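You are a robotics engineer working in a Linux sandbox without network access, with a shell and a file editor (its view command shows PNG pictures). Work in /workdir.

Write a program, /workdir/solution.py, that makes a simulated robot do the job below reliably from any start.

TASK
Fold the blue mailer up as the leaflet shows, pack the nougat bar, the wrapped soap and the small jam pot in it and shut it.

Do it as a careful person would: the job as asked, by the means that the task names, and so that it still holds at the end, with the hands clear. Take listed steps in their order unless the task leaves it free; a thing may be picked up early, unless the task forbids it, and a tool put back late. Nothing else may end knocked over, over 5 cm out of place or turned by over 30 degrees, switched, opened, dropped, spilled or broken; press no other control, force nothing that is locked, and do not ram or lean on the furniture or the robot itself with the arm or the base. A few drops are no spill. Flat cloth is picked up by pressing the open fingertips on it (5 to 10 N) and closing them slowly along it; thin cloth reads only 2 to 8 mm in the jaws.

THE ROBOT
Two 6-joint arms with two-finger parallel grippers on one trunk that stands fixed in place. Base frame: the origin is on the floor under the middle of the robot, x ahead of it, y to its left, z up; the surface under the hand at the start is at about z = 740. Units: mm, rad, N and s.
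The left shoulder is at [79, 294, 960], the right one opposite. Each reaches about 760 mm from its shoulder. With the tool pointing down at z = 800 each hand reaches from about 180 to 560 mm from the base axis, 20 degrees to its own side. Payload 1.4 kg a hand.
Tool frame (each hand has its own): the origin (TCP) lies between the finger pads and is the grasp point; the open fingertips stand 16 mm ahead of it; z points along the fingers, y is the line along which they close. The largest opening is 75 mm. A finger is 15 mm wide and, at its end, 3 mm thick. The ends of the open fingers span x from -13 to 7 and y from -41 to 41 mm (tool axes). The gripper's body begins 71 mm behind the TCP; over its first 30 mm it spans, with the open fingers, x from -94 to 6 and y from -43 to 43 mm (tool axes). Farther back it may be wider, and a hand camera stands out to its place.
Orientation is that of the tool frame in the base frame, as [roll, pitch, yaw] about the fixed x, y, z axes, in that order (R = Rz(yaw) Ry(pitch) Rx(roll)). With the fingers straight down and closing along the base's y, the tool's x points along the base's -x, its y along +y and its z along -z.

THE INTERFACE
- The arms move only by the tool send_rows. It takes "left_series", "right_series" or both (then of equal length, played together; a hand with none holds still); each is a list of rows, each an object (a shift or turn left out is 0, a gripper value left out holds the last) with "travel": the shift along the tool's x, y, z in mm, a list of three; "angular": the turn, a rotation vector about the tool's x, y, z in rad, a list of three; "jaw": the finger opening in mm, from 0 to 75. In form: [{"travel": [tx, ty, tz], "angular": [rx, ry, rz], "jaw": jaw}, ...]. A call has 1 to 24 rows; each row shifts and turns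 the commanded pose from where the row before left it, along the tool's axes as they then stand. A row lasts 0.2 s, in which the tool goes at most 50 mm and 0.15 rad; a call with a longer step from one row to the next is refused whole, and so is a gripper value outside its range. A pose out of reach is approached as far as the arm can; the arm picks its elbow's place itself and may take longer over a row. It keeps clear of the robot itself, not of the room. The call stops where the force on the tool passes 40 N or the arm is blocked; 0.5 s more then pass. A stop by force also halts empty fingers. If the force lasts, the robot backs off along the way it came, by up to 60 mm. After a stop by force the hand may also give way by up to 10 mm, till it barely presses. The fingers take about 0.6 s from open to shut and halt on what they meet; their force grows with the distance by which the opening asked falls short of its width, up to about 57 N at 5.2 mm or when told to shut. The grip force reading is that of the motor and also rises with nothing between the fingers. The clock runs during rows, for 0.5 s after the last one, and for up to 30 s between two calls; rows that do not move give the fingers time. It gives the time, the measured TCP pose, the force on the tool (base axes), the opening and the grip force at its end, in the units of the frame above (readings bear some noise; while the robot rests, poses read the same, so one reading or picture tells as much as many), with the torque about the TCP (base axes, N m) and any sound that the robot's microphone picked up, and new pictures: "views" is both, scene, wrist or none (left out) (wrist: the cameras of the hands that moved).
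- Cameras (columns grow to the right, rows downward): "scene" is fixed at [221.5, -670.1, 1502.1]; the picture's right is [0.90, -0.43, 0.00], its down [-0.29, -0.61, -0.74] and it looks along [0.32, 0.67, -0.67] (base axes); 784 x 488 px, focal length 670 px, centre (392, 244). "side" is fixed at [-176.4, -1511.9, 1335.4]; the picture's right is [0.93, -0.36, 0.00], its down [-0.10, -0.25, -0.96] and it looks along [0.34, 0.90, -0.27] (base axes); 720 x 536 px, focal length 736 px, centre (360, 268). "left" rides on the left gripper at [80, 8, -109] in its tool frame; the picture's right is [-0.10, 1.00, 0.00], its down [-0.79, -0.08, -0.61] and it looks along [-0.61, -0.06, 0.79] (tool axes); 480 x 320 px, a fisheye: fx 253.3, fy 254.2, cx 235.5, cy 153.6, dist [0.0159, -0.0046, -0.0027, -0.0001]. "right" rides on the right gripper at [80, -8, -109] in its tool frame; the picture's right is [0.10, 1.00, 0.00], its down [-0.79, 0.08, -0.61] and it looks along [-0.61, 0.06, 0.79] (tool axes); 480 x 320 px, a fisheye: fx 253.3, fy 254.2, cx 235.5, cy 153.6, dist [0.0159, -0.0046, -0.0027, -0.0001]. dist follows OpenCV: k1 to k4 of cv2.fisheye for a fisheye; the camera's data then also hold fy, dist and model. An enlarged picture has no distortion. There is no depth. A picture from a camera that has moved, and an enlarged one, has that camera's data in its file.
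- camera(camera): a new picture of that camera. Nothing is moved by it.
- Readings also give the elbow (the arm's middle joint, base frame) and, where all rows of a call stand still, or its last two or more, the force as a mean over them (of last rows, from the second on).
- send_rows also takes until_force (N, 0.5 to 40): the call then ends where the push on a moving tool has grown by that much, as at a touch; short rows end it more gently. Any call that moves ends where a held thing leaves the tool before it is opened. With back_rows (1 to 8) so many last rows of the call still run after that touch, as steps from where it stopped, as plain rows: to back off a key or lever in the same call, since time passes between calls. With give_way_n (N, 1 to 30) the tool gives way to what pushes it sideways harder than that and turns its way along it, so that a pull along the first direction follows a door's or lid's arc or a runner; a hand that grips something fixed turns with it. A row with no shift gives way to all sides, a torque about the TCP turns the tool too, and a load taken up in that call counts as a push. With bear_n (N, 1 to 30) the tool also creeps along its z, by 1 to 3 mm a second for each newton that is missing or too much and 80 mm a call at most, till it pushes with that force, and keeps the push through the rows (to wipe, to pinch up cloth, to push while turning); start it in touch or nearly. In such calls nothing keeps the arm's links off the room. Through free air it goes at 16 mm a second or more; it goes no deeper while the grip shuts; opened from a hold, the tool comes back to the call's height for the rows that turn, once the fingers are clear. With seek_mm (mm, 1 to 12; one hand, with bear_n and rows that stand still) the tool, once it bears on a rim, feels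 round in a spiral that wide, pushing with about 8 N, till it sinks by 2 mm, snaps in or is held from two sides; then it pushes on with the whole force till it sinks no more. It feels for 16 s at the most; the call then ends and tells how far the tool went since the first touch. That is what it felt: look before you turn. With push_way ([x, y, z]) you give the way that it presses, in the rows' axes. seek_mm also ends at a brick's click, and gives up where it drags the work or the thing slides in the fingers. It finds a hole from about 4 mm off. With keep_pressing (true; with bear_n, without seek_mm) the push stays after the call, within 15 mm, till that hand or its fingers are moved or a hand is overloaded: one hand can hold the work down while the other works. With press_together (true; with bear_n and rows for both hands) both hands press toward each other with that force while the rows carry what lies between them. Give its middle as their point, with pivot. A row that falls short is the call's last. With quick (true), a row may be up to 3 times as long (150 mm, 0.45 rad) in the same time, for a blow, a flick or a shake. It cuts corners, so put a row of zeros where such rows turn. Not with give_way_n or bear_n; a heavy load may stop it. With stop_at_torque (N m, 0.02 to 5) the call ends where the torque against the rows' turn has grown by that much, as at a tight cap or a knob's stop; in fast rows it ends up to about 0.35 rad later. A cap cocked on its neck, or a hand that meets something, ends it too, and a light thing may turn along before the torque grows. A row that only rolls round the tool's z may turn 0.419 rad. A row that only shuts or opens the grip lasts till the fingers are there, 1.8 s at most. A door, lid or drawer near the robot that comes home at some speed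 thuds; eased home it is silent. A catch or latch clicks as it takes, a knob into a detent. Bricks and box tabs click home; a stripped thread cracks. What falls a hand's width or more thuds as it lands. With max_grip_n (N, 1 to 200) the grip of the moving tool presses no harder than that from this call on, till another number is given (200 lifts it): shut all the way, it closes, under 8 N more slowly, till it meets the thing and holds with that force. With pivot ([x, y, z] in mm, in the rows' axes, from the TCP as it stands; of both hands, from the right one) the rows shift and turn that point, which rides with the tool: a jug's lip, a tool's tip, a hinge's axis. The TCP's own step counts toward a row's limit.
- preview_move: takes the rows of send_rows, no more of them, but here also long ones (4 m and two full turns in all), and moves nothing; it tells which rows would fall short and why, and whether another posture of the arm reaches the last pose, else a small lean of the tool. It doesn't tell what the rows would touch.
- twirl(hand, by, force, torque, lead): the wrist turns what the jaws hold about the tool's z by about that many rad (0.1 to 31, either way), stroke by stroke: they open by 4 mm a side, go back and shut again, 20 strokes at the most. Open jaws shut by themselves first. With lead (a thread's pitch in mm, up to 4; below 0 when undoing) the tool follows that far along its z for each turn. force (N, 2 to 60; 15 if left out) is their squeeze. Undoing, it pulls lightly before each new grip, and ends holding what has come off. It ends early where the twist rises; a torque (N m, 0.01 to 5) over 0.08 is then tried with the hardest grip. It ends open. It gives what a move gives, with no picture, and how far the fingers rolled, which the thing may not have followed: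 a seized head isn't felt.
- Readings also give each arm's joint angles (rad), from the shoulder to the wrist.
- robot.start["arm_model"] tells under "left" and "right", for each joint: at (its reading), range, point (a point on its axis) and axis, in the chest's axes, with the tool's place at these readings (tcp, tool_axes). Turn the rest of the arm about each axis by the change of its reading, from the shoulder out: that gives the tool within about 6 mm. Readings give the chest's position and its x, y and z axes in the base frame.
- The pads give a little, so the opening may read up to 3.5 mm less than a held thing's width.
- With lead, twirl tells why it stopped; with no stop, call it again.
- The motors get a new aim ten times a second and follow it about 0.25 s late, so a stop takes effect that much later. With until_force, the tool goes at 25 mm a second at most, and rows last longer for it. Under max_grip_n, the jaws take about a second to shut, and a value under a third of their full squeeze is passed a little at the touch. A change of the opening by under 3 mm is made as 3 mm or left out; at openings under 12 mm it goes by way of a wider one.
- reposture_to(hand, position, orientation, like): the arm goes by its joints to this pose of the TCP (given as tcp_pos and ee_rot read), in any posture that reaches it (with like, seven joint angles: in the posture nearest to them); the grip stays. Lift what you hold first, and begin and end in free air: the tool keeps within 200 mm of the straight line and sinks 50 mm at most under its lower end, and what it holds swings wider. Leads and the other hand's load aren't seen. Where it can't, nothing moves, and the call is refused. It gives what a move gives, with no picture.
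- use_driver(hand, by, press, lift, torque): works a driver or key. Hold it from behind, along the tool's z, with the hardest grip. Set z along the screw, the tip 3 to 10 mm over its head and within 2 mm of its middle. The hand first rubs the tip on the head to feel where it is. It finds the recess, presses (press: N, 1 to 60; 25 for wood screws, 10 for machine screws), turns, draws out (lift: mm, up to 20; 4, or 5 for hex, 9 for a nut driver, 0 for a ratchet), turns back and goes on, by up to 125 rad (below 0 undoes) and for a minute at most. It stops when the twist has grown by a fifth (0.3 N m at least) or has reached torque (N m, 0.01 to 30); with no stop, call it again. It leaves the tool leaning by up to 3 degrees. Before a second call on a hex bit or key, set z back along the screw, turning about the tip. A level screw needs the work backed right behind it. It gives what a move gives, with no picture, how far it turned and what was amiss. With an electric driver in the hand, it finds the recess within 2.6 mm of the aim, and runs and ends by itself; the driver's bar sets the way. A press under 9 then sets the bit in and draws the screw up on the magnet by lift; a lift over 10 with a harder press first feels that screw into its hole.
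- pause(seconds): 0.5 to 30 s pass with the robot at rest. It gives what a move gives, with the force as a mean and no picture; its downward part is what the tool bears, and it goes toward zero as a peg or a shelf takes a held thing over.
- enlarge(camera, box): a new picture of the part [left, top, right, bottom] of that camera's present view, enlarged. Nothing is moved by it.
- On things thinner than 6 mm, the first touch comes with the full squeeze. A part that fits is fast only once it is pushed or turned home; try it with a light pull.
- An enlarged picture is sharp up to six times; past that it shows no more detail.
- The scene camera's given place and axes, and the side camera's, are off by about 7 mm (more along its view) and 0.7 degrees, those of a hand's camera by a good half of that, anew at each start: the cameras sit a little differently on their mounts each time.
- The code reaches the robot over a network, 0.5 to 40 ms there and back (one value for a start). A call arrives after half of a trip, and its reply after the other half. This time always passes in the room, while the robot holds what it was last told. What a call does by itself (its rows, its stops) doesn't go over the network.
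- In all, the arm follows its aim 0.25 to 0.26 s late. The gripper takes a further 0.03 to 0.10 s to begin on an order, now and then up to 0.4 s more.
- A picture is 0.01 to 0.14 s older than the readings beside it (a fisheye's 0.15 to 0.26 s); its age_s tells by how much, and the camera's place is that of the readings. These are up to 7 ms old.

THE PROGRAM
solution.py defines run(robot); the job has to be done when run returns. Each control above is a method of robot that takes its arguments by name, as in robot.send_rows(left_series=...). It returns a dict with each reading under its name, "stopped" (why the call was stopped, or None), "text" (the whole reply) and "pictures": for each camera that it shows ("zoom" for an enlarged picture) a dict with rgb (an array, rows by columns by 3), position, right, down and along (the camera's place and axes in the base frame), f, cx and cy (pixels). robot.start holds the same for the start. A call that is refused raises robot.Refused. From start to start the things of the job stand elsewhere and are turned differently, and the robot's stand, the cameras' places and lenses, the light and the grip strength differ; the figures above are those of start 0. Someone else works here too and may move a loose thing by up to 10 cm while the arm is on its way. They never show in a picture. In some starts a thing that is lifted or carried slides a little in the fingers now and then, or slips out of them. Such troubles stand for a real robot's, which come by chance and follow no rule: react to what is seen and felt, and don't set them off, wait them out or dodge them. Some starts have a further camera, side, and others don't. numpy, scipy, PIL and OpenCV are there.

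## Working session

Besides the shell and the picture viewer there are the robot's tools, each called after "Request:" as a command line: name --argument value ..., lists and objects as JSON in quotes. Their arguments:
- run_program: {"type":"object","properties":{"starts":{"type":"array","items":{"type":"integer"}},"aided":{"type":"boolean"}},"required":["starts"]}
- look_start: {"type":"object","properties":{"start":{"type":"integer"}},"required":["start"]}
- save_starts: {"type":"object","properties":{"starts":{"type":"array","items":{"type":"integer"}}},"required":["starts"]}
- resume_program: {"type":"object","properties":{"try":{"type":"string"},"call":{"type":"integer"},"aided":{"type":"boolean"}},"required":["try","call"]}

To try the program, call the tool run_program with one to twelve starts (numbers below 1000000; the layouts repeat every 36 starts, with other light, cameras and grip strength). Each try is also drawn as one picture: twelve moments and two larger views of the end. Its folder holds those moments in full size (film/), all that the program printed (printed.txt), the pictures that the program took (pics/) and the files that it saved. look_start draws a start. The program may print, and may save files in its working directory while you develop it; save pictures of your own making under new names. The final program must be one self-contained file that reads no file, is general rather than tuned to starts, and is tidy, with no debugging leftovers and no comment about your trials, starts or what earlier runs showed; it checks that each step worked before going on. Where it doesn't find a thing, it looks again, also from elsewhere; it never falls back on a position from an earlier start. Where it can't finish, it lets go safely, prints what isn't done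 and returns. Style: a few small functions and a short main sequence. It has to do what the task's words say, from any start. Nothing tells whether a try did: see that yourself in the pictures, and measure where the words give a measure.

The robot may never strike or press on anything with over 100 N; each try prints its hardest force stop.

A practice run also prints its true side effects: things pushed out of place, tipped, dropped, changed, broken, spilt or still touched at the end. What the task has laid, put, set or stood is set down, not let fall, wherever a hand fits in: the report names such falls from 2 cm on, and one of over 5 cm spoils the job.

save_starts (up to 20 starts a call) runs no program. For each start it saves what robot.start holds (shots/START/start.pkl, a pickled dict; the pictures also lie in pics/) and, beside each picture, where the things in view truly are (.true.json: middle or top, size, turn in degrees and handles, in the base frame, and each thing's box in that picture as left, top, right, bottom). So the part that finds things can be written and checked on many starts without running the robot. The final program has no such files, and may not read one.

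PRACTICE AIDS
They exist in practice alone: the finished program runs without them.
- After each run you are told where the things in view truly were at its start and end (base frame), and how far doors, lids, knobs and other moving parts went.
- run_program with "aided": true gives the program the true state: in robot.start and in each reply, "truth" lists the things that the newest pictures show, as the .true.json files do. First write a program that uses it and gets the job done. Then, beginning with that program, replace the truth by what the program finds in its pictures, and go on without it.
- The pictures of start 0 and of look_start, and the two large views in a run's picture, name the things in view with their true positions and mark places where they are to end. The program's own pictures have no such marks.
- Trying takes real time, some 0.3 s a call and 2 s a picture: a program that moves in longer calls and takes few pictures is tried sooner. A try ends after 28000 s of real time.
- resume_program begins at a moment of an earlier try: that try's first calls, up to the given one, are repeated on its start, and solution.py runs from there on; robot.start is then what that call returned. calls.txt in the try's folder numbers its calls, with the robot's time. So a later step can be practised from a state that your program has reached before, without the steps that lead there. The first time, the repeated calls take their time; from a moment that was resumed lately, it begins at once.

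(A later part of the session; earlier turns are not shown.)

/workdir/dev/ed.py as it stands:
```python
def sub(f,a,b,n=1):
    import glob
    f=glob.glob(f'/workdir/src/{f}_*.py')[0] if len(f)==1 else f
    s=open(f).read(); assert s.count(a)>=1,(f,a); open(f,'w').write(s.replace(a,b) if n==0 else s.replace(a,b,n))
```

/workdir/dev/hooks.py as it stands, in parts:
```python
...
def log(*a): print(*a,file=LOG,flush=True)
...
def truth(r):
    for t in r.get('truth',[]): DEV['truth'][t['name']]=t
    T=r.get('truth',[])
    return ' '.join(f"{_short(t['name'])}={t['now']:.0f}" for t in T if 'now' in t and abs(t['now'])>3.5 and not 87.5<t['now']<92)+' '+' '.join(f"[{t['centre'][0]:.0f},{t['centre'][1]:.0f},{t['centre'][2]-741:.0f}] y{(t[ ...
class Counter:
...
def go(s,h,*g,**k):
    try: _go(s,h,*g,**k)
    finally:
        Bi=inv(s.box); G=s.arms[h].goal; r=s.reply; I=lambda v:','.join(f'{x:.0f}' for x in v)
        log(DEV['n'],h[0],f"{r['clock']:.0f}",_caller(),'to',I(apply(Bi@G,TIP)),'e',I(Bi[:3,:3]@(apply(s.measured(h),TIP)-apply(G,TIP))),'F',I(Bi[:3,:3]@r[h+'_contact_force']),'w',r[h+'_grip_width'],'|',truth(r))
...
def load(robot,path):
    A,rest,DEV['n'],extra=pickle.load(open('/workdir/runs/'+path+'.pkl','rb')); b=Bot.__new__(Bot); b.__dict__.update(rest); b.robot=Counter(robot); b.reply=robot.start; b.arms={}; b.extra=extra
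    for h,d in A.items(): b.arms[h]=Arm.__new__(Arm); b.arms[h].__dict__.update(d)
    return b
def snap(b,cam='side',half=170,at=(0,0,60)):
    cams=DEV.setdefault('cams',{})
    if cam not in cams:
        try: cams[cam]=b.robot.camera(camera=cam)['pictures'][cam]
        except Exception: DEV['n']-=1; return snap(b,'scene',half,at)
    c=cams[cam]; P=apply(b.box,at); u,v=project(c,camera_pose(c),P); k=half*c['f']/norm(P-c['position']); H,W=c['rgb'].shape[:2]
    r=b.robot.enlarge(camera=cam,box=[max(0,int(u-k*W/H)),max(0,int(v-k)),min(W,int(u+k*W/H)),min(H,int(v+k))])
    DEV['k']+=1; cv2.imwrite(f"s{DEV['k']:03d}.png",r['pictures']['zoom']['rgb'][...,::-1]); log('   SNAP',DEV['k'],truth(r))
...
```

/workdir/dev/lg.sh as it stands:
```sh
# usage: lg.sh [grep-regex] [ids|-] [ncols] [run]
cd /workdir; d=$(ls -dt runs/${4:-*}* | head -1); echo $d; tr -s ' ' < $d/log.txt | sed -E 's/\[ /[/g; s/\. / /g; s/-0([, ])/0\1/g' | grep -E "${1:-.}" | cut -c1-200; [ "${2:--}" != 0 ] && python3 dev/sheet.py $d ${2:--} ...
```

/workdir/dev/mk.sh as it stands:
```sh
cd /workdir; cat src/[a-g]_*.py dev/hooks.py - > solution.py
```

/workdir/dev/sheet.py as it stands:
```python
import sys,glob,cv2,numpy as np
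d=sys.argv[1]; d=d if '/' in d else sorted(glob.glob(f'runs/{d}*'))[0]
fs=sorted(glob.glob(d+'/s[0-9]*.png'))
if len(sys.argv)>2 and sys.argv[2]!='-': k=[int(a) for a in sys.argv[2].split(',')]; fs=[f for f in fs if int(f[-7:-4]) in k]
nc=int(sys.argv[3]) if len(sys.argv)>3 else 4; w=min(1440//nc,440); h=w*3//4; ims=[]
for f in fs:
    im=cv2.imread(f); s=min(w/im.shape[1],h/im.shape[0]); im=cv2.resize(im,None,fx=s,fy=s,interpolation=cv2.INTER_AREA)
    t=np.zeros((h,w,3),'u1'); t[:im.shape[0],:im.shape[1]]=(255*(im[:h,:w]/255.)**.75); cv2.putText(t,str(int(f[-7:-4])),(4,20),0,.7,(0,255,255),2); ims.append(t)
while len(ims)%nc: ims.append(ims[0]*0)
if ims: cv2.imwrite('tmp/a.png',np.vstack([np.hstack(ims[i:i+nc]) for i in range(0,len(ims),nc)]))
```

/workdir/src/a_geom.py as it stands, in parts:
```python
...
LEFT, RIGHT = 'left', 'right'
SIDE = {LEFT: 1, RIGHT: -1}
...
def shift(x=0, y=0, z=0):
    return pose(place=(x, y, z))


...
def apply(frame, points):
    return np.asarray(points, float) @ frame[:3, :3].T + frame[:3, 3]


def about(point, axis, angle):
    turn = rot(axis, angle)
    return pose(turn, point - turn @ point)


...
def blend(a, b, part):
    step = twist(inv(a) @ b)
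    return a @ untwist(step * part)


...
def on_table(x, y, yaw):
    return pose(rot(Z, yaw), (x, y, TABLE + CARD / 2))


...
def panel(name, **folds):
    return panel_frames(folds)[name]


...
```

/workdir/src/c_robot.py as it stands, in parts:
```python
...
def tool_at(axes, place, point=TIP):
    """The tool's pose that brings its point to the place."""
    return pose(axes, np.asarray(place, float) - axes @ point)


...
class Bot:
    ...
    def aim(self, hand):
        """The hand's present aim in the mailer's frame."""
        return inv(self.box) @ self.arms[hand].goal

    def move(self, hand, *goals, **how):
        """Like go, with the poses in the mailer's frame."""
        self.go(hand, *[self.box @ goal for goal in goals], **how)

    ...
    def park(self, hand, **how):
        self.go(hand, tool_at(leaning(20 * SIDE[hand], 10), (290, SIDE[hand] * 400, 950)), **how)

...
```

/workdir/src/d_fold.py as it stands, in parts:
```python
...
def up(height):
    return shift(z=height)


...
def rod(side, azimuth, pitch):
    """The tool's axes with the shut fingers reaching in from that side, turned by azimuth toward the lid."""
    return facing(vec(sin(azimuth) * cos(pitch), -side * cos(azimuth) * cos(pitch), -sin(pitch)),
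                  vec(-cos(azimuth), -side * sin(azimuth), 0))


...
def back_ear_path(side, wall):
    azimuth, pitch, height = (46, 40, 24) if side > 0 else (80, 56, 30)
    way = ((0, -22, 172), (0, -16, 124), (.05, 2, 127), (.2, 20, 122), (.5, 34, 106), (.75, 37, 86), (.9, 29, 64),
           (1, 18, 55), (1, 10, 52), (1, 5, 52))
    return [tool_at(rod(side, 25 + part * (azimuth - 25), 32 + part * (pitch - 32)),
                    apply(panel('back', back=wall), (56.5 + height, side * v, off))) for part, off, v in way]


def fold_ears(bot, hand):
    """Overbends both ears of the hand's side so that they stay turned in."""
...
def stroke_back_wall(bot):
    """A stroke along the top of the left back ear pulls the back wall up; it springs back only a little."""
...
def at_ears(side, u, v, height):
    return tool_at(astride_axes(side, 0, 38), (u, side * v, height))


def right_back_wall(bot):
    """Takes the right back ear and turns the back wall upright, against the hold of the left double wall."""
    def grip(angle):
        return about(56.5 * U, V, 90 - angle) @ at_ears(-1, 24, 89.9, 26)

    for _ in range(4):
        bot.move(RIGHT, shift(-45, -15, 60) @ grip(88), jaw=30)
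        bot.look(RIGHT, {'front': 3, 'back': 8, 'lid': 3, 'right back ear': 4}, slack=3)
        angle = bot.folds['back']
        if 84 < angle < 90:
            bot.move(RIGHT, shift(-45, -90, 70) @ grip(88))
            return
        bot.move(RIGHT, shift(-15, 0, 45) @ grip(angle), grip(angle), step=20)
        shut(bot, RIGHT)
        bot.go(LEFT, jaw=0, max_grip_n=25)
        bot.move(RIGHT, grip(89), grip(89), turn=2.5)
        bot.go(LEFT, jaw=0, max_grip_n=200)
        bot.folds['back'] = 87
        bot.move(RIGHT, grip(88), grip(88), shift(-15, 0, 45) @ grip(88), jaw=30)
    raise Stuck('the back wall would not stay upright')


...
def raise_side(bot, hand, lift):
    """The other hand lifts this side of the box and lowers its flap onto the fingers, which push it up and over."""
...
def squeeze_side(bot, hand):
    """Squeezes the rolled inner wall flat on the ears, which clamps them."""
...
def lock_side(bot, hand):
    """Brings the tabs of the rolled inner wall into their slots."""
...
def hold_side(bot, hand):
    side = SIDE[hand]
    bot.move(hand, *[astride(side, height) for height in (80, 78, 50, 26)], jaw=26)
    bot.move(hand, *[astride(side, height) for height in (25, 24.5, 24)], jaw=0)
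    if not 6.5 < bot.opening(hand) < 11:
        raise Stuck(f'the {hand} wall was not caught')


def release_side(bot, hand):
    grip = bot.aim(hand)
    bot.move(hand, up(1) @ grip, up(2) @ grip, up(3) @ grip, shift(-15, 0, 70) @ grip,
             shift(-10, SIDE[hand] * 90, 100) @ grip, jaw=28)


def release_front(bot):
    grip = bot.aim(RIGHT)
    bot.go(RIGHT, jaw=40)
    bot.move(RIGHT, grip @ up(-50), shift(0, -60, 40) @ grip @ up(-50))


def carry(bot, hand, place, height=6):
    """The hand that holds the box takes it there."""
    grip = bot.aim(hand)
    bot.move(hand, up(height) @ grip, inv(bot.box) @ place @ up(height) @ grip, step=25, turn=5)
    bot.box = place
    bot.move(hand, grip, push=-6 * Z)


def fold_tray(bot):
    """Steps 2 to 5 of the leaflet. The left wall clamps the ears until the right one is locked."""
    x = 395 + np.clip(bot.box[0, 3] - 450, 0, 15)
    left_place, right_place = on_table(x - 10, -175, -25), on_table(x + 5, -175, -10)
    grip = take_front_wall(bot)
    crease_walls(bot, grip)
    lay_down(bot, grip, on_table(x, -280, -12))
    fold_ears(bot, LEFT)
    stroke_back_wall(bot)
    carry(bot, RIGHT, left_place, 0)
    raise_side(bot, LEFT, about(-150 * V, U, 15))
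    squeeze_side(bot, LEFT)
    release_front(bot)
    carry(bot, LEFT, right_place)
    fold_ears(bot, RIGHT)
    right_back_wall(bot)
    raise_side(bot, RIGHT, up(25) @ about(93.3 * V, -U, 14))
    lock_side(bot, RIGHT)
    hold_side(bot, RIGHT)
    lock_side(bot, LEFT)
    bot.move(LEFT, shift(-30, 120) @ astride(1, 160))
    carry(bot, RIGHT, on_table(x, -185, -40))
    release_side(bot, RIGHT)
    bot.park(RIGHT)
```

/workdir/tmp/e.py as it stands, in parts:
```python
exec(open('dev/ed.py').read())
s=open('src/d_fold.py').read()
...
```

```bash
cd /workdir; cp src/d_fold.py old/d_fold_theta0.py; python3 - <<'E'
exec(open('dev/ed.py').read())
sub('d',"""    azimuth, pitch, height = (46, 40, 24) if side > 0 else (80, 56, 30)
""","")
sub('d',"""    return [tool_at(rod(side, 25 + part * (azimuth - 25), 32 + part * (pitch - 32)),
                    apply(panel('back', back=wall), (56.5 + height, side * v, off))) for part, off, v in way]""",
"""    return [tool_at(rod(side, 25 + 21 * part, 32 + 8 * part), apply(panel('back', back=wall), (80.5, side * v, off)))
            for part, off, v in way]""")
sub('d',"""def release_side(bot, hand):
    grip = bot.aim(hand)
    bot.move(hand, up(1) @ grip, up(2) @ grip, up(3) @ grip, shift(-15, 0, 70) @ grip,
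             shift(-10, SIDE[hand] * 90, 100) @ grip, jaw=28)""",
"""def release_side(bot, hand, away):
    grip = bot.aim(hand)
    bot.move(hand, up(1) @ grip, up(2) @ grip, up(3) @ grip, shift(-10, 0, 70) @ grip, shift(*away) @ grip, jaw=28)""")
sub('d',"    release_side(bot, RIGHT)\n    bot.park(RIGHT)","    release_side(bot, RIGHT, (10, -40, 150))\n    bot.park(RIGHT)")
sub('f',"    release_side(bot, RIGHT)\n","    release_side(bot, RIGHT, (-10, -90, 100))\n")
E
python3 tmp/d7.py 1 21
```

```text
park:186l=0.09q4 lay_down:187r=0.06q3 lay_down:188r=0.11q3 squeeze_wing:24r=0.09q4
HH fold_ears:232l=25 fold_ears:233l=20 fold_ears:234l=25 fold_ears:240l=29 squeeze_side:327l=26 fold_tuck:54r=23 fold_tuck:57r=16 leave_wing:15l=20
lay_down:187r=0.11q3 squeeze_wing:24r=0.06q4
HH fold_ears:232l=25 fold_ears:233l=20 fold_ears:234l=25 fold_ears:240l=29 squeeze_side:327l=26 fold_tuck:54r=23 fold_tuck:57r=16 leave_wing:15l=20
```

```bash
cd /workdir; grep -H SAVED runs/063_start*/log.txt | grep -E "press_ears|fold_ears_left"; ls runs | tail -12
```

```text
runs/063_start0/log.txt:SAVED fold_ears_left at call 117
runs/063_start0/log.txt:SAVED press_ears at call 130
runs/063_start10/log.txt:SAVED fold_ears_left at call 121
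runs/063_start10/log.txt:SAVED press_ears at call 134
runs/063_start14/log.txt:SAVED fold_ears_left at call 116
runs/063_start14/log.txt:SAVED press_ears at call 129
runs/063_start21/log.txt:SAVED fold_ears_left at call 132
runs/063_start21/log.txt:SAVED press_ears at call 145
runs/063_start24/log.txt:SAVED fold_ears_left at call 150
runs/063_start24/log.txt:SAVED press_ears at call 163
runs/063_start27/log.txt:SAVED fold_ears_left at call 132
runs/063_start27/log.txt:SAVED press_ears at call 145
runs/063_start35/log.txt:SAVED fold_ears_left at call 115
runs/063_start35/log.txt:SAVED press_ears at call 128
runs/063_start9/log.txt:SAVED fold_ears_left at call 129
runs/063_start9/log.txt:SAVED press_ears at call 142
062_start24
062_start27
062_start9
063_start0
063_start10
063_start14
063_start21
063_start24
063_start27
063_start35
063_start9
064_start0
```

```bash
cd /workdir; sh dev/mk.sh <<'E'
def run(robot):
    bot=load(robot,'063_start14/press_ears'); x=bot.box[0,3]
    left_place, right_place = on_table(x - 10, -175, -25), on_table(x + 5, -175, -10)
    try:
        stroke_back_wall(bot)
        carry(bot, RIGHT, left_place, 0)
        raise_side(bot, LEFT, about(-150 * V, U, 15))
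        snap(bot,'scene')
        squeeze_side(bot, LEFT)
        snap(bot,'scene')
        release_front(bot)
        carry(bot, LEFT, right_place)
        fold_ears(bot, RIGHT)
        snap(bot,'scene')
        right_back_wall(bot)
        snap(bot,'scene')
        raise_side(bot, RIGHT, up(25) @ about(93.3 * V, -U, 14))
        lock_side(bot, RIGHT)
        hold_side(bot, RIGHT)
        snap(bot,'scene')
        lock_side(bot, LEFT)
    except Exception: log(traceback.format_exc())
    snap(bot,'scene')
E
```

```text
(no output)
```

Request:
resume_program --try "063_start14" --call 129 --aided true

```text
start 14: the program ran to its end; ended at 210 s after 13 calls; force stops 1, the hardest at 40 N; side effects: gift mailer front is still touched; gift mailer left inner is still touched; picture: runs/065_start14/film.png
truly, at the start (base frame, mm): blue mailer middle [340.0, -13.0, 741.0], turned -85.0 degrees; nougat bar middle [656.0, 179.0, 748.0], turned 156.0 degrees; blue mailer inside top [344.0, -12.0, 743.0], turned -85.0 degrees; wrapped soap middle [426.0, 208.0, 750.0], turned -96.0 degrees; small jam pot middle [552.0, 200.0, 755.0], turned -74.0 degrees; blue mailer front wall middle [253.0, -20.0, 741.0], turned to 0.0 degrees (shut 90.0, open 0.0); blue mailer right front ear middle [264.0, -134.0, 741.0], turned to -0.0 degrees (shut 90.0, open 0.0); blue mailer left inner wall middle [324.0, 178.0, 741.0], turned to 0.0 degrees (shut 90.0, open 0.0); blue mailer left wall top middle [327.0, 145.0, 741.0], turned to 0.0 degrees (shut 90.0, open 0.0); blue mailer left outer wall middle [330.0, 111.0, 741.0], turned to -0.0 degrees (shut 90.0, open 0.0); blue mailer right outer wall middle [350.0, -136.0, 741.0], turned to -0.0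 degrees (shut 90.0, open 0.0); blue mailer left front ear middle [245.0, 95.0, 741.0], turned to -0.0 degrees (shut 90.0, open 0.0); blue mailer right wall top middle [352.0, -170.0, 741.0], turned to 0.0 degrees (shut 90.0, open 0.0); blue mailer left back ear middle [416.0, 109.0, 741.0], turned to 0.0 degrees (shut 90.0, open 0.0); blue mailer back wall middle [427.0, -6.0, 741.0], turned to -0.0 degrees (shut 90.0, open 0.0); blue mailer right inner wall middle [355.0, -203.0, 741.0], turned to 0.0 degrees (shut 90.0, open 0.0)
truly, at the end (base frame, mm): blue mailer middle [385.0, -181.0, 741.0], turned -116.0 degrees; nougat bar middle [656.0, 179.0, 748.0], turned 156.0 degrees; blue mailer inside top [389.0, -183.0, 743.0], turned -116.0 degrees; wrapped soap middle [426.0, 208.0, 750.0], turned -96.0 degrees; small jam pot middle [552.0, 200.0, 755.0], turned -74.0 degrees; blue mailer left inner wall middle [462.0, -23.0, 793.0], turned to 8.0 degrees (shut 90.0, open 0.0); blue mailer right front ear middle [283.0, -259.0, 771.0], turned to -1.3 degrees (shut 90.0, open 0.0); blue mailer front wall middle [334.0, -156.0, 772.0], turned to 89.0 degrees (shut 90.0, open 0.0); blue mailer left wall top middle [451.0, -45.0, 771.0], turned to 8.7 degrees (shut 90.0, open 0.0); blue mailer left outer wall middle [438.0, -72.0, 755.0], turned to 26.5 degrees (shut 90.0, open 0.0); blue mailer right outer wall middle [330.0, -292.0, 742.0], turned to 0.8 degrees (shut 90.0, open 0.0); blue mailer left front ear middle [396.0, -85.0, 771.0], turned to 87.0 degrees (shut 90.0, open 0.0); blue mailer right wall top middle [315.0, -323.0, 742.0], turned to 1.2 degrees (shut 90.0, open 0.0); blue mailer left back ear middle [464.0, -118.0, 778.0], turned to 88.0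 degrees (shut 90.0, open 0.0); blue mailer right back ear middle [395.0, -314.0, 769.0], turned to -1.2 degrees (shut 90.0, open 0.0); blue mailer back wall middle [445.0, -211.0, 770.0], turned to 69.2 degrees (shut 90.0, open 0.0)
truly, parts that move: blue mailer front wall turns from 90 (shut) to 0 (open) degrees: 0 at the start, 0 to 137.6 on the way, 89 at the end; blue mailer right front ear turns from 90 (shut) to 0 (open) degrees: -0 at the start, -2.2 to -0 on the way, -1.3 at the end; blue mailer left inner wall turns from 90 (shut) to 0 (open) degrees: 0 at the start, 0 to 8 on the way, 8 at the end; blue mailer left wall top turns from 90 (shut) to 0 (open) degrees: 0 at the start, -0.3 to 8.7 on the way, 8.7 at the end; blue mailer left outer wall turns from 90 (shut) to 0 (open) degrees: -0 at the start, -3.8 to 26.5 on the way, 26.5 at the end; blue mailer right outer wall turns from 90 (shut) to 0 (open) degrees: -0 at the start, -1.1 to 2.4 on the way, 0.8 at the end; blue mailer left front ear turns from 90 (shut) to 0 (open) degrees: -0 at the start, -2.1 to 164.4 on the way, 87 at the end; blue mailer right wall top turns from 90 (shut) to 0 (open) degrees: 0 at the start, 0 to 7.1 on the way, 1.2 at the end
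```

```bash
cd /workdir; sh dev/lg.sh . - 2 065_start14
```

```text
runs/065_start14
SAVED stroke_back_wall at call 129
130 l 191 stroke_back_wall to 38,73,96 e 0,1,0 F -4,3,2 w 0.0 | lfe=87 bw=57 [397,-286,0] y-12 t0
131 l 192 stroke_back_wall to 38,73,63 e -8,0,-3 F -6,4,11 w 0.0 | lbe=94 lfe=87 bw=61 [397,-286,0] y-12 t0
132 l 193 stroke_back_wall to 12,73,53 e -9,0,-8 F 1,-2,5 w 0.0 | lfe=84 lbe=94 [397,-286,0] y-12 t0
133 l 195 stroke_back_wall to -8,153,128 e -3,0,-1 F 4,-2,-2 w 0.0 | lfe=83 bw=77 [397,-286,0] y-12 t0
134 r 197 carry to -102,71,32 e 9,-3,1 F 1,-3,9 w 2.5 | fw=87 lfe=83 bw=69 [396,-182,0] y-27 t0
135 r 198 carry to -61,-51,32 e 9,-1,1 F 3,1,10 w 2.5 | fw=87 lfe=83 bw=69 [396,-182,0] y-27 t0
SAVED raise_side_left at call 135
136 l 204 raise_side to -8,125,24 e 1,1,2 F 6,-3,-2 w 0.0 | fw=87 bw=69 [395,-182,0] y-27 t0
137 l 206 raise_side to -8,255,135 e 1,2,-1 F -6,-3,0 w 0.0 | fw=87 bw=69 lfe=87 [395,-182,0] y-27 t0
138 r 207 raise_side to -61,-62,57 e 6,-2,-1 F 2,0,1 w 2.5 | rwt=7 bw=69 riw=4 lfe=87 [387,-185,35] y-26 t14
139 l 208 raise_side to -8,185,57 e -1,-1,-1 F 0,1,-2 w 0.0 | low=4 lfe=87 rwt=7 bw=69 [387,-185,35] y-26 t14
 TEXT 140 stopped in row 3 (right hand): the force on the tool passed its limit at 40 N (the readings are from after the stop); the commanded pose is now the me
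140 r 210 raise_side to -59,-55,34 e 0,0,0 F -2,-2,2 w 2.5 | liw=8 lwt=9 low=26 lfe=87 bw=69 [385,-181,0] y-26 t0
FAIL Blocked('the right hand met something')
Traceback (most recent call last):
 File "solution.py", line 1485, in run
 raise_side(bot, LEFT, about(-150 * V, U, 15))
 ~~~~~~~~~~^^^^^^^^^^^^^^^^^^^^^^^^^^^^^^^^^^^
 File "solution.py", line 1461, in g
 try: return f(b,*a,**k)
 ~^^^^^^^^^^
 File "solution.py", line 988, in raise_side
 bot.move(holder, hold, step=15, push=-8 * Z)
 ~~~~~~~~^^^^^^^^^^^^^^^^^^^^^^^^^^^^^^^^^^^^
 File "solution.py", line 504, in move
 self.go(hand, *[self.box @ goal for goal in goals], **how)
 ~~~~~~~^^^^^^^^^^^^^^^^^^^^^^^^^^^^^^^^^^^^^^^^^^^^^^^^^^^
 File "solution.py", line 1417, in go
 try: _go(s,h,*g,**k)
 ~~~^^^^^^^^^^^^
 File "solution.py", line 522, in go
 self.send(hand, ticks, options)
 ~~~~~~~~~^^^^^^^^^^^^^^^^^^^^^^
 File "solution.py", line 548, in send
 raise Blocked(f'the {hand} hand met something')
<run_path>.Blocked: the right hand met something
 SNAP 1 liw=8 lwt=9 low=26 lfe=87 bw=69 [385,-181,0] y-26 t0
```

View /workdir/tmp/a.png

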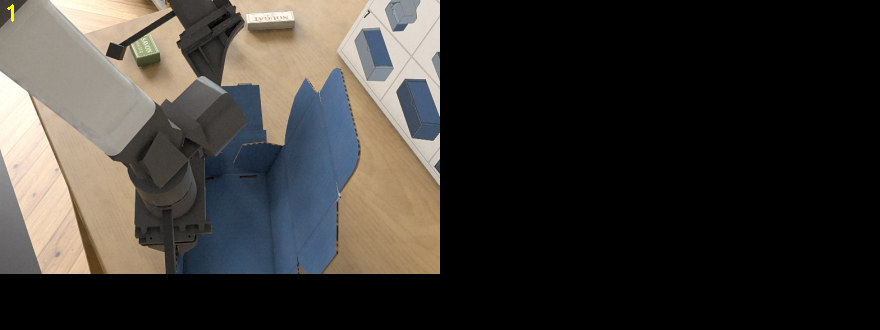

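```bash
cd /workdir; python3 - <<'E'
exec(open('dev/ed.py').read())
sub('d',"""    bot.move(holder, hold, step=15, push=-8 * Z)
""","""    bot.move(holder, *[blend(hold, lift @ hold, part) for part in (.7, .45, .25, .12, .05)])
    bot.move(holder, hold, hold, hold, push=-8 * Z)
""")
sub('d',"""    stroke_back_wall(bot)
    carry(bot, RIGHT, left_place, 0)
""","""    carry(bot, RIGHT, left_place, 4)
    stroke_back_wall(bot)
""")
E
python3 tmp/d7.py 1
cat > tmp/exp1.txt <<'E'
def run(robot):
    bot=load(robot,'063_start14/press_ears'); x=bot.box[0,3]
    left_place, right_place = on_table(x - 10, -175, -25), on_table(x + 5, -175, -10)
    try:
        bot.move(LEFT, shift(0,130,30)@bot.aim(LEFT))
        carry(bot, RIGHT, left_place, 4)
        stroke_back_wall(bot)
        raise_side(bot, LEFT, about(-150 * V, U, 15))
        snap(bot,'scene')
        squeeze_side(bot, LEFT)
        snap(bot,'scene')
        release_front(bot)
        carry(bot, LEFT, right_place)
        fold_ears(bot, RIGHT)
        snap(bot,'scene')
        right_back_wall(bot)
        snap(bot,'scene')
        raise_side(bot, RIGHT, up(25) @ about(93.3 * V, -U, 14))
        lock_side(bot, RIGHT)
        hold_side(bot, RIGHT)
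        snap(bot,'scene')
        lock_side(bot, LEFT)
    except Exception as e: log(repr(e))
    snap(bot,'scene')
E
sh dev/mk.sh < tmp/exp1.txt
```

```text
park:186l=0.09q4 lay_down:187r=0.06q3 lay_down:188r=0.11q3 squeeze_wing:24r=0.09q4
HH fold_ears:232l=25 fold_ears:233l=20 fold_ears:234l=25 fold_ears:240l=29 carry:390r=0 carry:392r=0 stroke_back_wall:248l=0 squeeze_side:328l=26 fold_tuck:54r=23 fold_tuck:57r=16 leave_wing:15l=20
```

Request:
resume_program --try "063_start14" --call 129 --aided true

```text
start 14: the program ran to its end; ended at 288 s after 76 calls; force stops 0; side effects: gift mailer left side is still touched; gift mailer left inner is still touched; picture: runs/066_start14/film.png
truly, at the start (base frame, mm): blue mailer middle [340.0, -13.0, 741.0], turned -85.0 degrees; nougat bar middle [656.0, 179.0, 748.0], turned 156.0 degrees; blue mailer inside top [344.0, -12.0, 743.0], turned -85.0 degrees; wrapped soap middle [426.0, 208.0, 750.0], turned -96.0 degrees; small jam pot middle [552.0, 200.0, 755.0], turned -74.0 degrees; blue mailer front wall middle [253.0, -20.0, 741.0], turned to 0.0 degrees (shut 90.0, open 0.0); blue mailer right front ear middle [264.0, -134.0, 741.0], turned to -0.0 degrees (shut 90.0, open 0.0); blue mailer left inner wall middle [324.0, 178.0, 741.0], turned to 0.0 degrees (shut 90.0, open 0.0); blue mailer left wall top middle [327.0, 145.0, 741.0], turned to 0.0 degrees (shut 90.0, open 0.0); blue mailer left outer wall middle [330.0, 111.0, 741.0], turned to -0.0 degrees (shut 90.0, open 0.0); blue mailer right outer wall middle [350.0, -136.0, 741.0], turned to -0.0 degrees (shut 90.0, open 0.0); blue mailer left front ear middle [245.0, 95.0, 741.0], turned to -0.0 degrees (shut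 90.0, open 0.0); blue mailer right wall top middle [352.0, -170.0, 741.0], turned to 0.0 degrees (shut 90.0, open 0.0); blue mailer left back ear middle [416.0, 109.0, 741.0], turned to 0.0 degrees (shut 90.0, open 0.0); blue mailer back wall middle [427.0, -6.0, 741.0], turned to -0.0 degrees (shut 90.0, open 0.0); blue mailer right inner wall middle [355.0, -203.0, 741.0], turned to 0.0 degrees (shut 90.0, open 0.0)
truly, at the end (base frame, mm): blue mailer middle [396.0, -182.0, 742.0], turned -101.0 degrees; nougat bar middle [656.0, 179.0, 748.0], turned 156.0 degrees; blue mailer inside top [400.0, -183.0, 743.0], turned -101.0 degrees; wrapped soap middle [426.0, 208.0, 750.0], turned -96.0 degrees; small jam pot middle [552.0, 200.0, 755.0], turned -74.0 degrees; blue mailer left inner wall middle [413.0, -96.0, 776.0], turned to 119.5 degrees (shut 90.0, open 0.0); blue mailer left outer wall middle [414.0, -90.0, 772.0], turned to 90.4 degrees (shut 90.0, open 0.0); blue mailer left front ear middle [382.0, -87.0, 771.0], turned to 89.9 degrees (shut 90.0, open 0.0); blue mailer left wall top middle [413.0, -93.0, 804.0], turned to 60.1 degrees (shut 90.0, open 0.0); blue mailer left back ear middle [448.0, -100.0, 774.0], turned to 89.9 degrees (shut 90.0, open 0.0); blue mailer right front ear middle [347.0, -264.0, 772.0], turned to 90.1 degrees (shut 90.0, open 0.0); blue mailer right back ear middle [413.0, -277.0, 774.0], turned to 88.6 degrees (shut 90.0, open 0.0); blue mailer right lid wing middle [446.0, -297.0, 858.0], turned to 0.3 degrees (shut 90.0, open 0.0); blue mailer right outer wall middle [372.0, -304.0, 743.0], turned to 0.7 degrees (shut 90.0, open 0.0); blue mailer front wall middle [340.0, -171.0, 772.0], turned to 88.8 degrees (shut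 90.0, open 0.0); blue mailer right wall top middle [366.0, -337.0, 743.0], turned to 1.2 degrees (shut 90.0, open 0.0)
truly, parts that move: blue mailer front wall turns from 90 (shut) to 0 (open) degrees: 0 at the start, 0 to 89.6 on the way, 88.8 at the end; blue mailer right front ear turns from 90 (shut) to 0 (open) degrees: -0 at the start, -1.3 to 172 on the way, 90.1 at the end; blue mailer left inner wall turns from 90 (shut) to 0 (open) degrees: 0 at the start, 0 to 124.1 on the way, 119.5 at the end; blue mailer left wall top turns from 90 (shut) to 0 (open) degrees: 0 at the start, -0.3 to 60.1 on the way, 60.1 at the end; blue mailer left outer wall turns from 90 (shut) to 0 (open) degrees: -0 at the start, -0 to 90.5 on the way, 90.4 at the end; blue mailer right outer wall turns from 90 (shut) to 0 (open) degrees: -0 at the start, -0 to 2.4 on the way, 0.7 at the end; blue mailer left front ear turns from 90 (shut) to 0 (open) degrees: -0 at the start, -0 to 90.2 on the way, 89.9 at the end; blue mailer right wall top turns from 90 (shut) to 0 (open) degrees: 0 at the start, 0 to 6.9 on the way, 1.2 at the end
```

```bash
cd /workdir; sh dev/lg.sh . - 3
```

```text
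runs/066_start14
130 l 190 run to 41,195,129 e 2,-2,-1 F 4,-2,-2 w 0.0 | bw=57 lfe=87 [397,-286,0] y-12 t0
131 r 192 carry to -102,71,36 e 2,-2,1 F 0,0,0 w 2.5 | fw=87 lfe=87 bw=58 [386,-177,2] y-26 t2
132 r 193 carry to -61,-51,32 e 1,-3,1 F -3,-1,10 w 2.5 | lfe=87 bw=58 [385,-178,0] y-26 t0
SAVED stroke_back_wall at call 132
133 l 195 stroke_back_wall to 38,73,96 e -1,0,3 F -3,1,2 w 0.0 | lfe=87 bw=58 [385,-178,0] y-26 t0
134 l 196 stroke_back_wall to 38,73,63 e -3,-1,-1 F 3,0,6 w 0.0 | lfe=87 bw=61 [385,-178,0] y-26 t0
135 l 198 stroke_back_wall to 12,73,53 e -8,-1,-6 F 3,0,5 w 0.0 | lfe=87 lbe=94 bw=92 [385,-178,0] y-26 t0
136 l 200 stroke_back_wall to -8,153,128 e 1,-4,1 F 4,0,-3 w 0.0 | lfe=87 bw=77 [385,-178,0] y-26 t0
SAVED raise_side_left at call 136
137 l 205 raise_side to -8,125,24 e -2,-1,1 F 6,-4,-4 w 0.0 | bw=77 [385,-178,0] y-26 t0
138 l 207 raise_side to -8,255,135 e 1,0,0 F 0,-1,0 w 0.0 | bw=77 lfe=87 [385,-178,0] y-26 t0
139 r 208 raise_side to -61,-62,57 e 2,-4,0 F 3,1,1 w 2.5 | rwt=7 bw=77 riw=5 lfe=87 [382,-185,36] y-27 t14
140 l 210 raise_side to -8,185,57 e 3,-3,-1 F 6,3,-2 w 0.0 | rwt=6 lfe=87 bw=76 [380,-190,33] y-27 t13
141 r 212 raise_side to -61,-51,34 e 2,0,2 F 1,-2,3 w 2.5 | liw=8 lwt=8 low=29 lfe=87 bw=76 [387,-177,2] y-27 t1
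142 r 213 raise_side to -61,-51,32 e 1,-1,1 F 1,-3,17 w 2.5 | liw=8 lwt=8 low=31 lfe=87 bw=76 [387,-177,1] y-27 t0
143 l 215 raise_side to -8,119,80 e 0,0,2 F 5,0,-1 w 69.1 | liw=6 lwt=7 low=86 [387,-177,0] y-27 t0
144 l 216 raise_side to -8,71,58 e 0,0,4 F 1,2,2 w 69.1 | lwt=53 liw=13 lbe=95 bw=76 [387,-177,0] y-27 t0
145 l 218 raise_side to -8,77,17 e 7,-1,11 F -8,4,10 w 34.7 | liw=94 lwt=50 lbe=93 bw=76 [387,-177,0] y-27 t0
 SNAP 1 liw=95 lwt=50 lbe=93 bw=76 [387,-177,0] y-27 t0
148 l 220 squeeze_side to -8,90,13 e 8,-5,6 F -4,3,4 w 15.5 | liw=120 lwt=50 bw=77 [387,-177,0] y-27 t0
149 l 221 squeeze_side to -8,90,15 e 8,-3,5 F 4,-1,2 w 8.4 | liw=124 lwt=55 bw=77 [387,-177,1] y-27 t0
 SNAP 2 liw=124 lwt=55 bw=77 [387,-177,1] y-27 t0
151 r 222 release_front to -61,-51,32 e 3,0,2 F -3,-3,1 w 40.6 | liw=124 lwt=56 bw=78 [388,-178,1] y-26 t0
152 r 223 release_front to -61,-132,118 e 2,0,-1 F 0,0,-2 w 40.6 | liw=123 lwt=56 bw=79 [388,-178,1] y-26 t0
153 l 225 carry to -17,91,21 e 1,-1,2 F 1,-1,-1 w 8.1 | liw=123 lwt=56 bw=79 [396,-176,3] y-11 t2
154 l 226 carry to -8,90,15 e 1,0,3 F -3,2,14 w 8.1 | liw=123 lwt=57 bw=80 [397,-177,1] y-10 t0
SAVED fold_ears_right at call 154
155 r 227 fold_ears to -77,-149,125 e 1,2,1 F 0,0,-2 w 0.0 | liw=122 lwt=57 bw=80 [397,-177,1] y-10 t0
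 LOOK 3 r fold_ears n=157/279 d [0 -1 -1 -4 -3 1.] box 399,-177,-10.3 b=78.5(80.7) l=2.1(-0.1) | 397,-177,1] y-10 t0
158 r 229 fold_ears to -77,-109,35 e 1,1,2 F -1,-1,1 w 0.0 | liw=122 lwt=58 bw=81 [397,-177,1] y-10 t0
159 r 232 fold_ears to -29,-69,35 e 2,-1,3 F 4,-1,0 w 0.0 | liw=121 rfe=144 lwt=58 bw=81 [398,-178,0] y-10 t0
160 r 234 fold_ears to -46,-63,35 e 0,0,0 F 5,0,3 w 0.0 | liw=121 rfe=172 lwt=58 bw=81 [397,-178,0] y-11 t0
161 r 235 fold_ears to -12,-115,105 e -4,0,-2 F 1,0,-2 w 0.0 | liw=121 lwt=58 bw=81 [397,-178,0] y-11 t0
162 r 239 fold_ears to 54,-212,108 e -1,0,1 F 2,-2,0 w 0.0 | liw=121 lwt=58 bw=81 [397,-178,0] y-11 t0
 LOOK 4 r fold_ears n=106/130 d [0 1 -2 2 0 -1.] box 400,-178,-10.9 b=80.7(81.4) l=1.3(?) rfe=87.0(?) | 397,-178,0] y-11 t0
165 r 242 fold_ears to 76,-124,21 e 2,-2,2 F 4,-2,-4 w 0.0 | liw=121 lwt=58 [397,-178,0] y-11 t0
166 r 245 fold_ears to 55,-52,24 e -7,0,-2 F -4,0,3 w 0.0 | liw=121 rbe=172 lwt=59 bw=81 [397,-178,0] y-10 t0
167 r 246 fold_ears to 33,-65,97 e 0,-2,2 F 3,1,-3 w 0.0 | liw=121 lwt=59 bw=82 [397,-178,0] y-10 t0
 SNAP 5 liw=121 lwt=59 bw=82 [397,-178,0] y-10 t0
SAVED right_back_wall at call 168
169 r 249 right_back_wall to -20,-105,87 e -1,0,1 F 3,1,-1 w 30.1 | liw=121 lwt=59 bw=82 [397,-178,0] y-10 t0
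 LOOK 6 r right_back_wall n=157/325 d [-2 0 1 -2 -2 1.] box 397,-180,-10.5 f=87.8(89.1) b=80.8(81.5) l=0.6(?) rbe=87.0(88.5) | 397,-178,0] y-10 t0
172 r 252 right_back_wall to 29,-90,31 e 0,-3,1 F -1,0,3 w 30.1 | liw=121 lwt=59 [397,-178,0] y-10 t0
173 r 253 right_back_wall to 29,-90,31 e 0,-1,2 F 3,1,0 w 2.2 | liw=121 lwt=59 bw=82 [397,-179,1] y-11 t0
174 l 254 right_back_wall to -4,95,15 e 3,-2,5 F 0,-2,4 w 8.4 | liw=120 lwt=59 bw=82 [397,-179,1] y-11 t0
175 r 256 right_back_wall to 24,-90,27 e 4,0,5 F 1,-1,6 w 2.2 | liw=120 lwt=59 bw=82 [397,-179,0] y-11 t0
176 l 257 right_back_wall to -4,95,15 e 3,-2,5 F 2,-2,4 w 8.1 | liw=120 lwt=59 bw=82 [397,-179,0] y-11 t0
177 r 258 right_back_wall to 10,-90,72 e 0,0,1 F -1,-1,-4 w 30.1 | liw=120 lwt=59 [397,-179,1] y-11 t0
178 r 259 right_back_wall to -20,-105,87 e 0,1,4 F 4,2,-1 w 30.1 | liw=120 lwt=59 bw=82 [397,-179,1] y-11 t0
 LOOK 7 r right_back_wall n=164/327 d [0 0 -2 0 -1 0.] box 398,-181,-11.0 f=87.6(89.0) b=81.7(81.9) l=-0.1(?) rbe=87.0(88.5) | 397,-179,1] y-11 t0
181 r 262 right_back_wall to 28,-90,30 e 0,-3,3 F -2,0,2 w 30.1 | liw=120 lwt=59 [397,-179,1] y-11 t0
182 r 263 right_back_wall to 28,-90,30 e -1,-1,2 F -2,0,7 w 2.2 | liw=120 lwt=59 bw=82 [397,-180,0] y-11 t0
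183 l 265 right_back_wall to -5,97,15 e 3,-4,4 F -3,2,4 w 8.4 | liw=120 lwt=59 bw=82 [397,-180,0] y-11 t0
184 r 266 right_back_wall to 24,-90,27 e 4,1,6 F 0,1,7 w 2.2 | liw=120 lwt=59 bw=82 [397,-180,0] y-11 t0
185 l 267 right_back_wall to -5,97,15 e 3,-3,4 F -3,3,3 w 8.1 | liw=120 lwt=59 bw=82 [397,-180,0] y-11 t0
186 r 268 right_back_wall to 10,-90,72 e -1,0,1 F 0,0,-2 w 30.1 | liw=120 lwt=59 [397,-180,1] y-11 t0
187 r 269 right_back_wall to -20,-105,87 e 4,-1,2 F 3,1,-1 w 30.1 | liw=120 lwt=60 bw=82 [397,-180,1] y-11 t0
 LOOK 8 r right_back_wall n=156/311 d [0 0 1 0 -1 0.] box 398,-182,-10.8 f=87.5(88.9) b=82.2(82.2) l=-0.4(?) rbe=87.0(88.5) | 397,-180,0] y-11 t0
190 r 272 right_back_wall to 28,-90,30 e 1,-2,1 F -3,0,2 w 30.1 | liw=120 lwt=60 [397,-180,0] y-10 t0
191 r 273 right_back_wall to 28,-90,30 e 1,0,1 F 3,1,0 w 2.2 | liw=120 lwt=60 bw=82 [397,-181,1] y-11 t0
192 l 275 right_back_wall to -5,98,15 e 3,-4,5 F 0,-3,5 w 8.4 | liw=120 lwt=60 bw=82 [397,-181,1] y-11 t0
193 r 276 right_back_wall to 24,-90,27 e 3,0,4 F -2,0,1 w 2.2 | liw=120 lwt=60 bw=83 [396,-181,0] y-11 t0
194 l 277 right_back_wall to -5,98,15 e 3,-4,5 F -3,3,3 w 8.1 | liw=120 lwt=60 bw=83 [396,-181,0] y-11 t0
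195 r 279 right_back_wall to 10,-90,72 e -1,-1,1 F 1,-1,-2 w 30.1 | liw=120 lwt=60 [396,-181,1] y-11 t0
196 r 279 right_back_wall to -20,-105,87 e 2,-2,2 F 3,2,-1 w 30.1 | liw=120 lwt=60 bw=83 [396,-181,1] y-11 t0
 LOOK 9 r right_back_wall n=161/311 d [0 0 -1 -1 -1 -0.] box 397,-183,-11.2 f=87.5(88.8) b=82.4(82.6) l=-0.1(?) rbe=87.0(88.5) | 396,-181,1] y-11 t0
199 r 282 right_back_wall to 28,-90,30 e 0,-2,3 F -3,-1,1 w 30.1 | liw=120 lwt=60 [396,-181,1] y-11 t0
200 r 284 right_back_wall to 28,-90,30 e 0,0,2 F 0,1,3 w 2.2 | liw=120 lwt=60 bw=83 [396,-182,0] y-11 t0
201 l 284 right_back_wall to -5,99,15 e 3,-4,4 F -2,1,3 w 8.4 | liw=120 lwt=60 bw=83 [396,-182,0] y-11 t0
202 r 286 right_back_wall to 24,-90,27 e 4,1,5 F 2,1,5 w 2.2 | liw=120 lwt=60 bw=83 [396,-182,0] y-11 t0
203 l 287 right_back_wall to -5,99,15 e 3,-4,5 F -2,0,4 w 8.4 | liw=120 lwt=60 bw=83 [396,-182,0] y-11 t0
204 r 288 right_back_wall to 10,-90,72 e 0,-3,1 F 3,1,-1 w 30.1 | liw=120 lwt=60 [396,-182,1] y-11 t0
FAIL Stuck('the back wall would not stay upright')
Stuck('the back wall would not stay upright')
 SNAP 10 liw=120 lwt=60 [396,-182,1] y-11 t0
```

View /workdir/tmp/a.png

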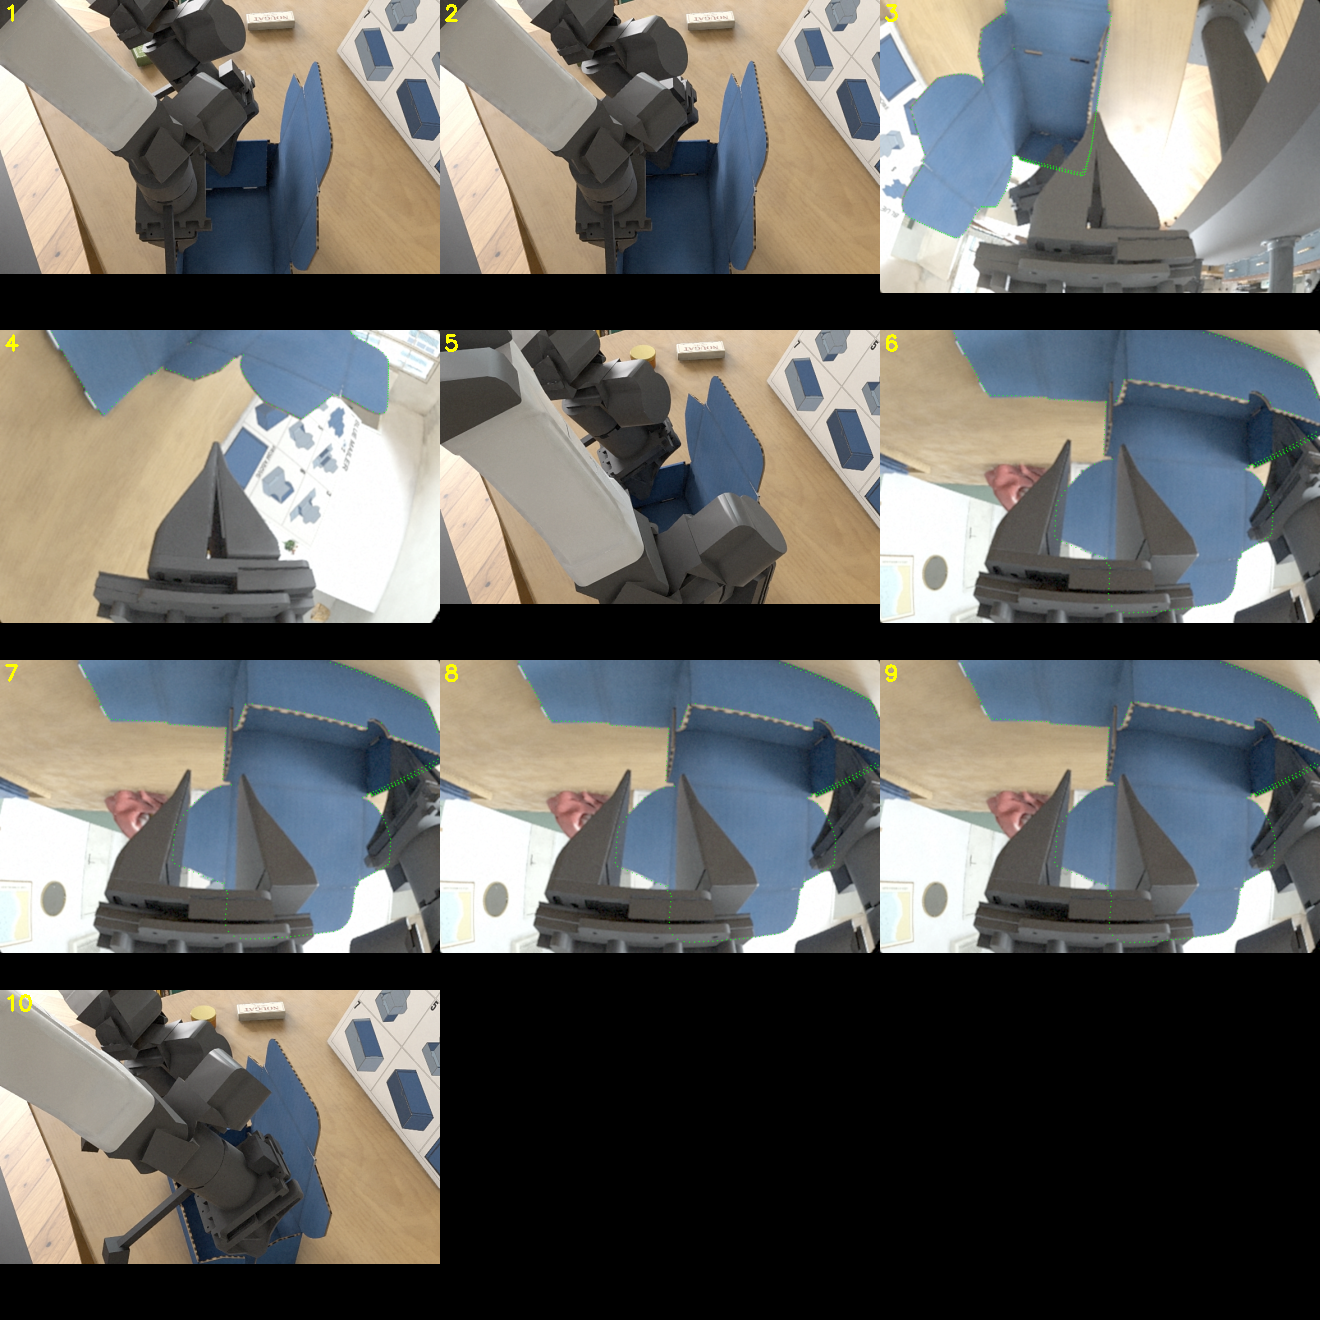

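```bash
cd /workdir; python3 - <<'E'
exec(open('dev/ed.py').read())
sub('d',"""        bot.go(LEFT, jaw=0, max_grip_n=25)
        bot.move(RIGHT, grip(89), grip(89), turn=2.5)
""","""        bot.go(LEFT, jaw=0, max_grip_n=12)
        bot.move(RIGHT, grip(88), grip(88), grip(88), turn=2.5, push=-press * Z)
""")
sub('d',"""    for _ in range(4):
        bot.move(RIGHT, shift(-45, -15, 60)""","""    for press in 9, 13, 17, 21, 0:
        bot.move(RIGHT, shift(-45, -15, 60)""")
sub('d',"at_ears(-1, 24, 89.9, 26)","at_ears(-1, 20, 89.9, 26)")
sub('d',"if 84 < angle < 90:","if angle > 85:")
s=open('dev/hooks.py').read()
s=s.replace("and not 87.5<t['now']<92)","and (not 87.5<t['now']<92 or t['name'].endswith(('back wall','front wall'))))")
open('dev/hooks.py','w').write(s)
E
cat > tmp/exp1.txt <<'E'
def run(robot):
    bot=load(robot,'066_start14/right_back_wall')
    try:
        right_back_wall(bot)
        raise_side(bot, RIGHT, up(25) @ about(93.3 * V, -U, 14))
        lock_side(bot, RIGHT)
        hold_side(bot, RIGHT)
        lock_side(bot, LEFT)
    except Exception as e: log(repr(e))
    snap(bot,'scene')
E
sh dev/mk.sh < tmp/exp1.txt
```

```text
(no output)
```

Request:
resume_program --try "066_start14" --call 168 --aided true

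```text
start 14: the program ran to its end; ended at 325 s after 68 calls; force stops 1, the hardest at 52 N; side effects: gift mailer right side is still touched; gift mailer right inner is still touched; gift mailer left inner is still touched; picture: runs/067_start14/film.png
truly, at the start (base frame, mm): blue mailer middle [340.0, -13.0, 741.0], turned -85.0 degrees; nougat bar middle [656.0, 179.0, 748.0], turned 156.0 degrees; blue mailer inside top [344.0, -12.0, 743.0], turned -85.0 degrees; wrapped soap middle [426.0, 208.0, 750.0], turned -96.0 degrees; small jam pot middle [552.0, 200.0, 755.0], turned -74.0 degrees; blue mailer front wall middle [253.0, -20.0, 741.0], turned to 0.0 degrees (shut 90.0, open 0.0); blue mailer right front ear middle [264.0, -134.0, 741.0], turned to -0.0 degrees (shut 90.0, open 0.0); blue mailer left inner wall middle [324.0, 178.0, 741.0], turned to 0.0 degrees (shut 90.0, open 0.0); blue mailer left wall top middle [327.0, 145.0, 741.0], turned to 0.0 degrees (shut 90.0, open 0.0); blue mailer left outer wall middle [330.0, 111.0, 741.0], turned to -0.0 degrees (shut 90.0, open 0.0); blue mailer right outer wall middle [350.0, -136.0, 741.0], turned to -0.0 degrees (shut 90.0, open 0.0); blue mailer left front ear middle [245.0, 95.0, 741.0], turned to -0.0 degrees (shut 90.0, open 0.0); blue mailer right wall top middle [352.0, -170.0, 741.0], turned to 0.0 degrees (shut 90.0, open 0.0); blue mailer left back ear middle [416.0, 109.0, 741.0], turned to 0.0 degrees (shut 90.0, open 0.0); blue mailer back wall middle [427.0, -6.0, 741.0], turned to -0.0 degrees (shut 90.0, open 0.0); blue mailer right inner wall middle [355.0, -203.0, 741.0], turned to 0.0 degrees (shut 90.0, open 0.0)
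truly, at the end (base frame, mm): blue mailer middle [401.0, -183.0, 742.0], turned -102.0 degrees; nougat bar middle [656.0, 179.0, 748.0], turned 156.0 degrees; blue mailer inside top [405.0, -184.0, 743.0], turned -102.0 degrees; wrapped soap middle [426.0, 208.0, 750.0], turned -96.0 degrees; small jam pot middle [552.0, 200.0, 755.0], turned -74.0 degrees; blue mailer right front ear middle [351.0, -265.0, 772.0], turned to 89.6 degrees (shut 90.0, open 0.0); blue mailer right inner wall middle [384.0, -268.0, 774.0], turned to 100.1 degrees (shut 90.0, open 0.0); blue mailer right outer wall middle [382.0, -275.0, 773.0], turned to 90.1 degrees (shut 90.0, open 0.0); blue mailer left inner wall middle [420.0, -91.0, 802.0], turned to 90.6 degrees (shut 90.0, open 0.0); blue mailer right wall top middle [383.0, -271.0, 803.0], turned to 80.3 degrees (shut 90.0, open 0.0); blue mailer left wall top middle [426.0, -62.0, 798.0], turned to 28.5 degrees (shut 90.0, open 0.0); blue mailer left front ear middle [387.0, -90.0, 771.0], turned to 93.7 degrees (shut 90.0, open 0.0); blue mailer right back ear middle [415.0, -278.0, 772.0], turned to 89.6 degrees (shut 90.0, open 0.0); blue mailer left outer wall middle [423.0, -77.0, 768.0], turned to 60.2 degrees (shut 90.0, open 0.0); blue mailer left back ear middle [451.0, -104.0, 772.0], turned to 95.7 degrees (shut 90.0, open 0.0); blue mailer left lid wing middle [482.0, -93.0, 858.0], turned to 0.0 degrees (shut 90.0, open 0.0)
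truly, parts that move: blue mailer front wall turns from 90 (shut) to 0 (open) degrees: 0 at the start, 0 to 89.6 on the way, 88.3 at the end; blue mailer right front ear turns from 90 (shut) to 0 (open) degrees: -0 at the start, -1.3 to 172 on the way, 89.6 at the end; blue mailer left inner wall turns from 90 (shut) to 0 (open) degrees: 0 at the start, 0 to 124.1 on the way, 90.6 at the end; blue mailer left wall top turns from 90 (shut) to 0 (open) degrees: 0 at the start, -0.3 to 60.7 on the way, 28.5 at the end; blue mailer left outer wall turns from 90 (shut) to 0 (open) degrees: -0 at the start, -0 to 90.5 on the way, 60.2 at the end; blue mailer right outer wall turns from 90 (shut) to 0 (open) degrees: -0 at the start, -0 to 90.4 on the way, 90.1 at the end; blue mailer left front ear turns from 90 (shut) to 0 (open) degrees: -0 at the start, -0 to 93.7 on the way, 93.7 at the end; blue mailer right wall top turns from 90 (shut) to 0 (open) degrees: 0 at the start, 0 to 99.2 on the way, 80.3 at the end
```

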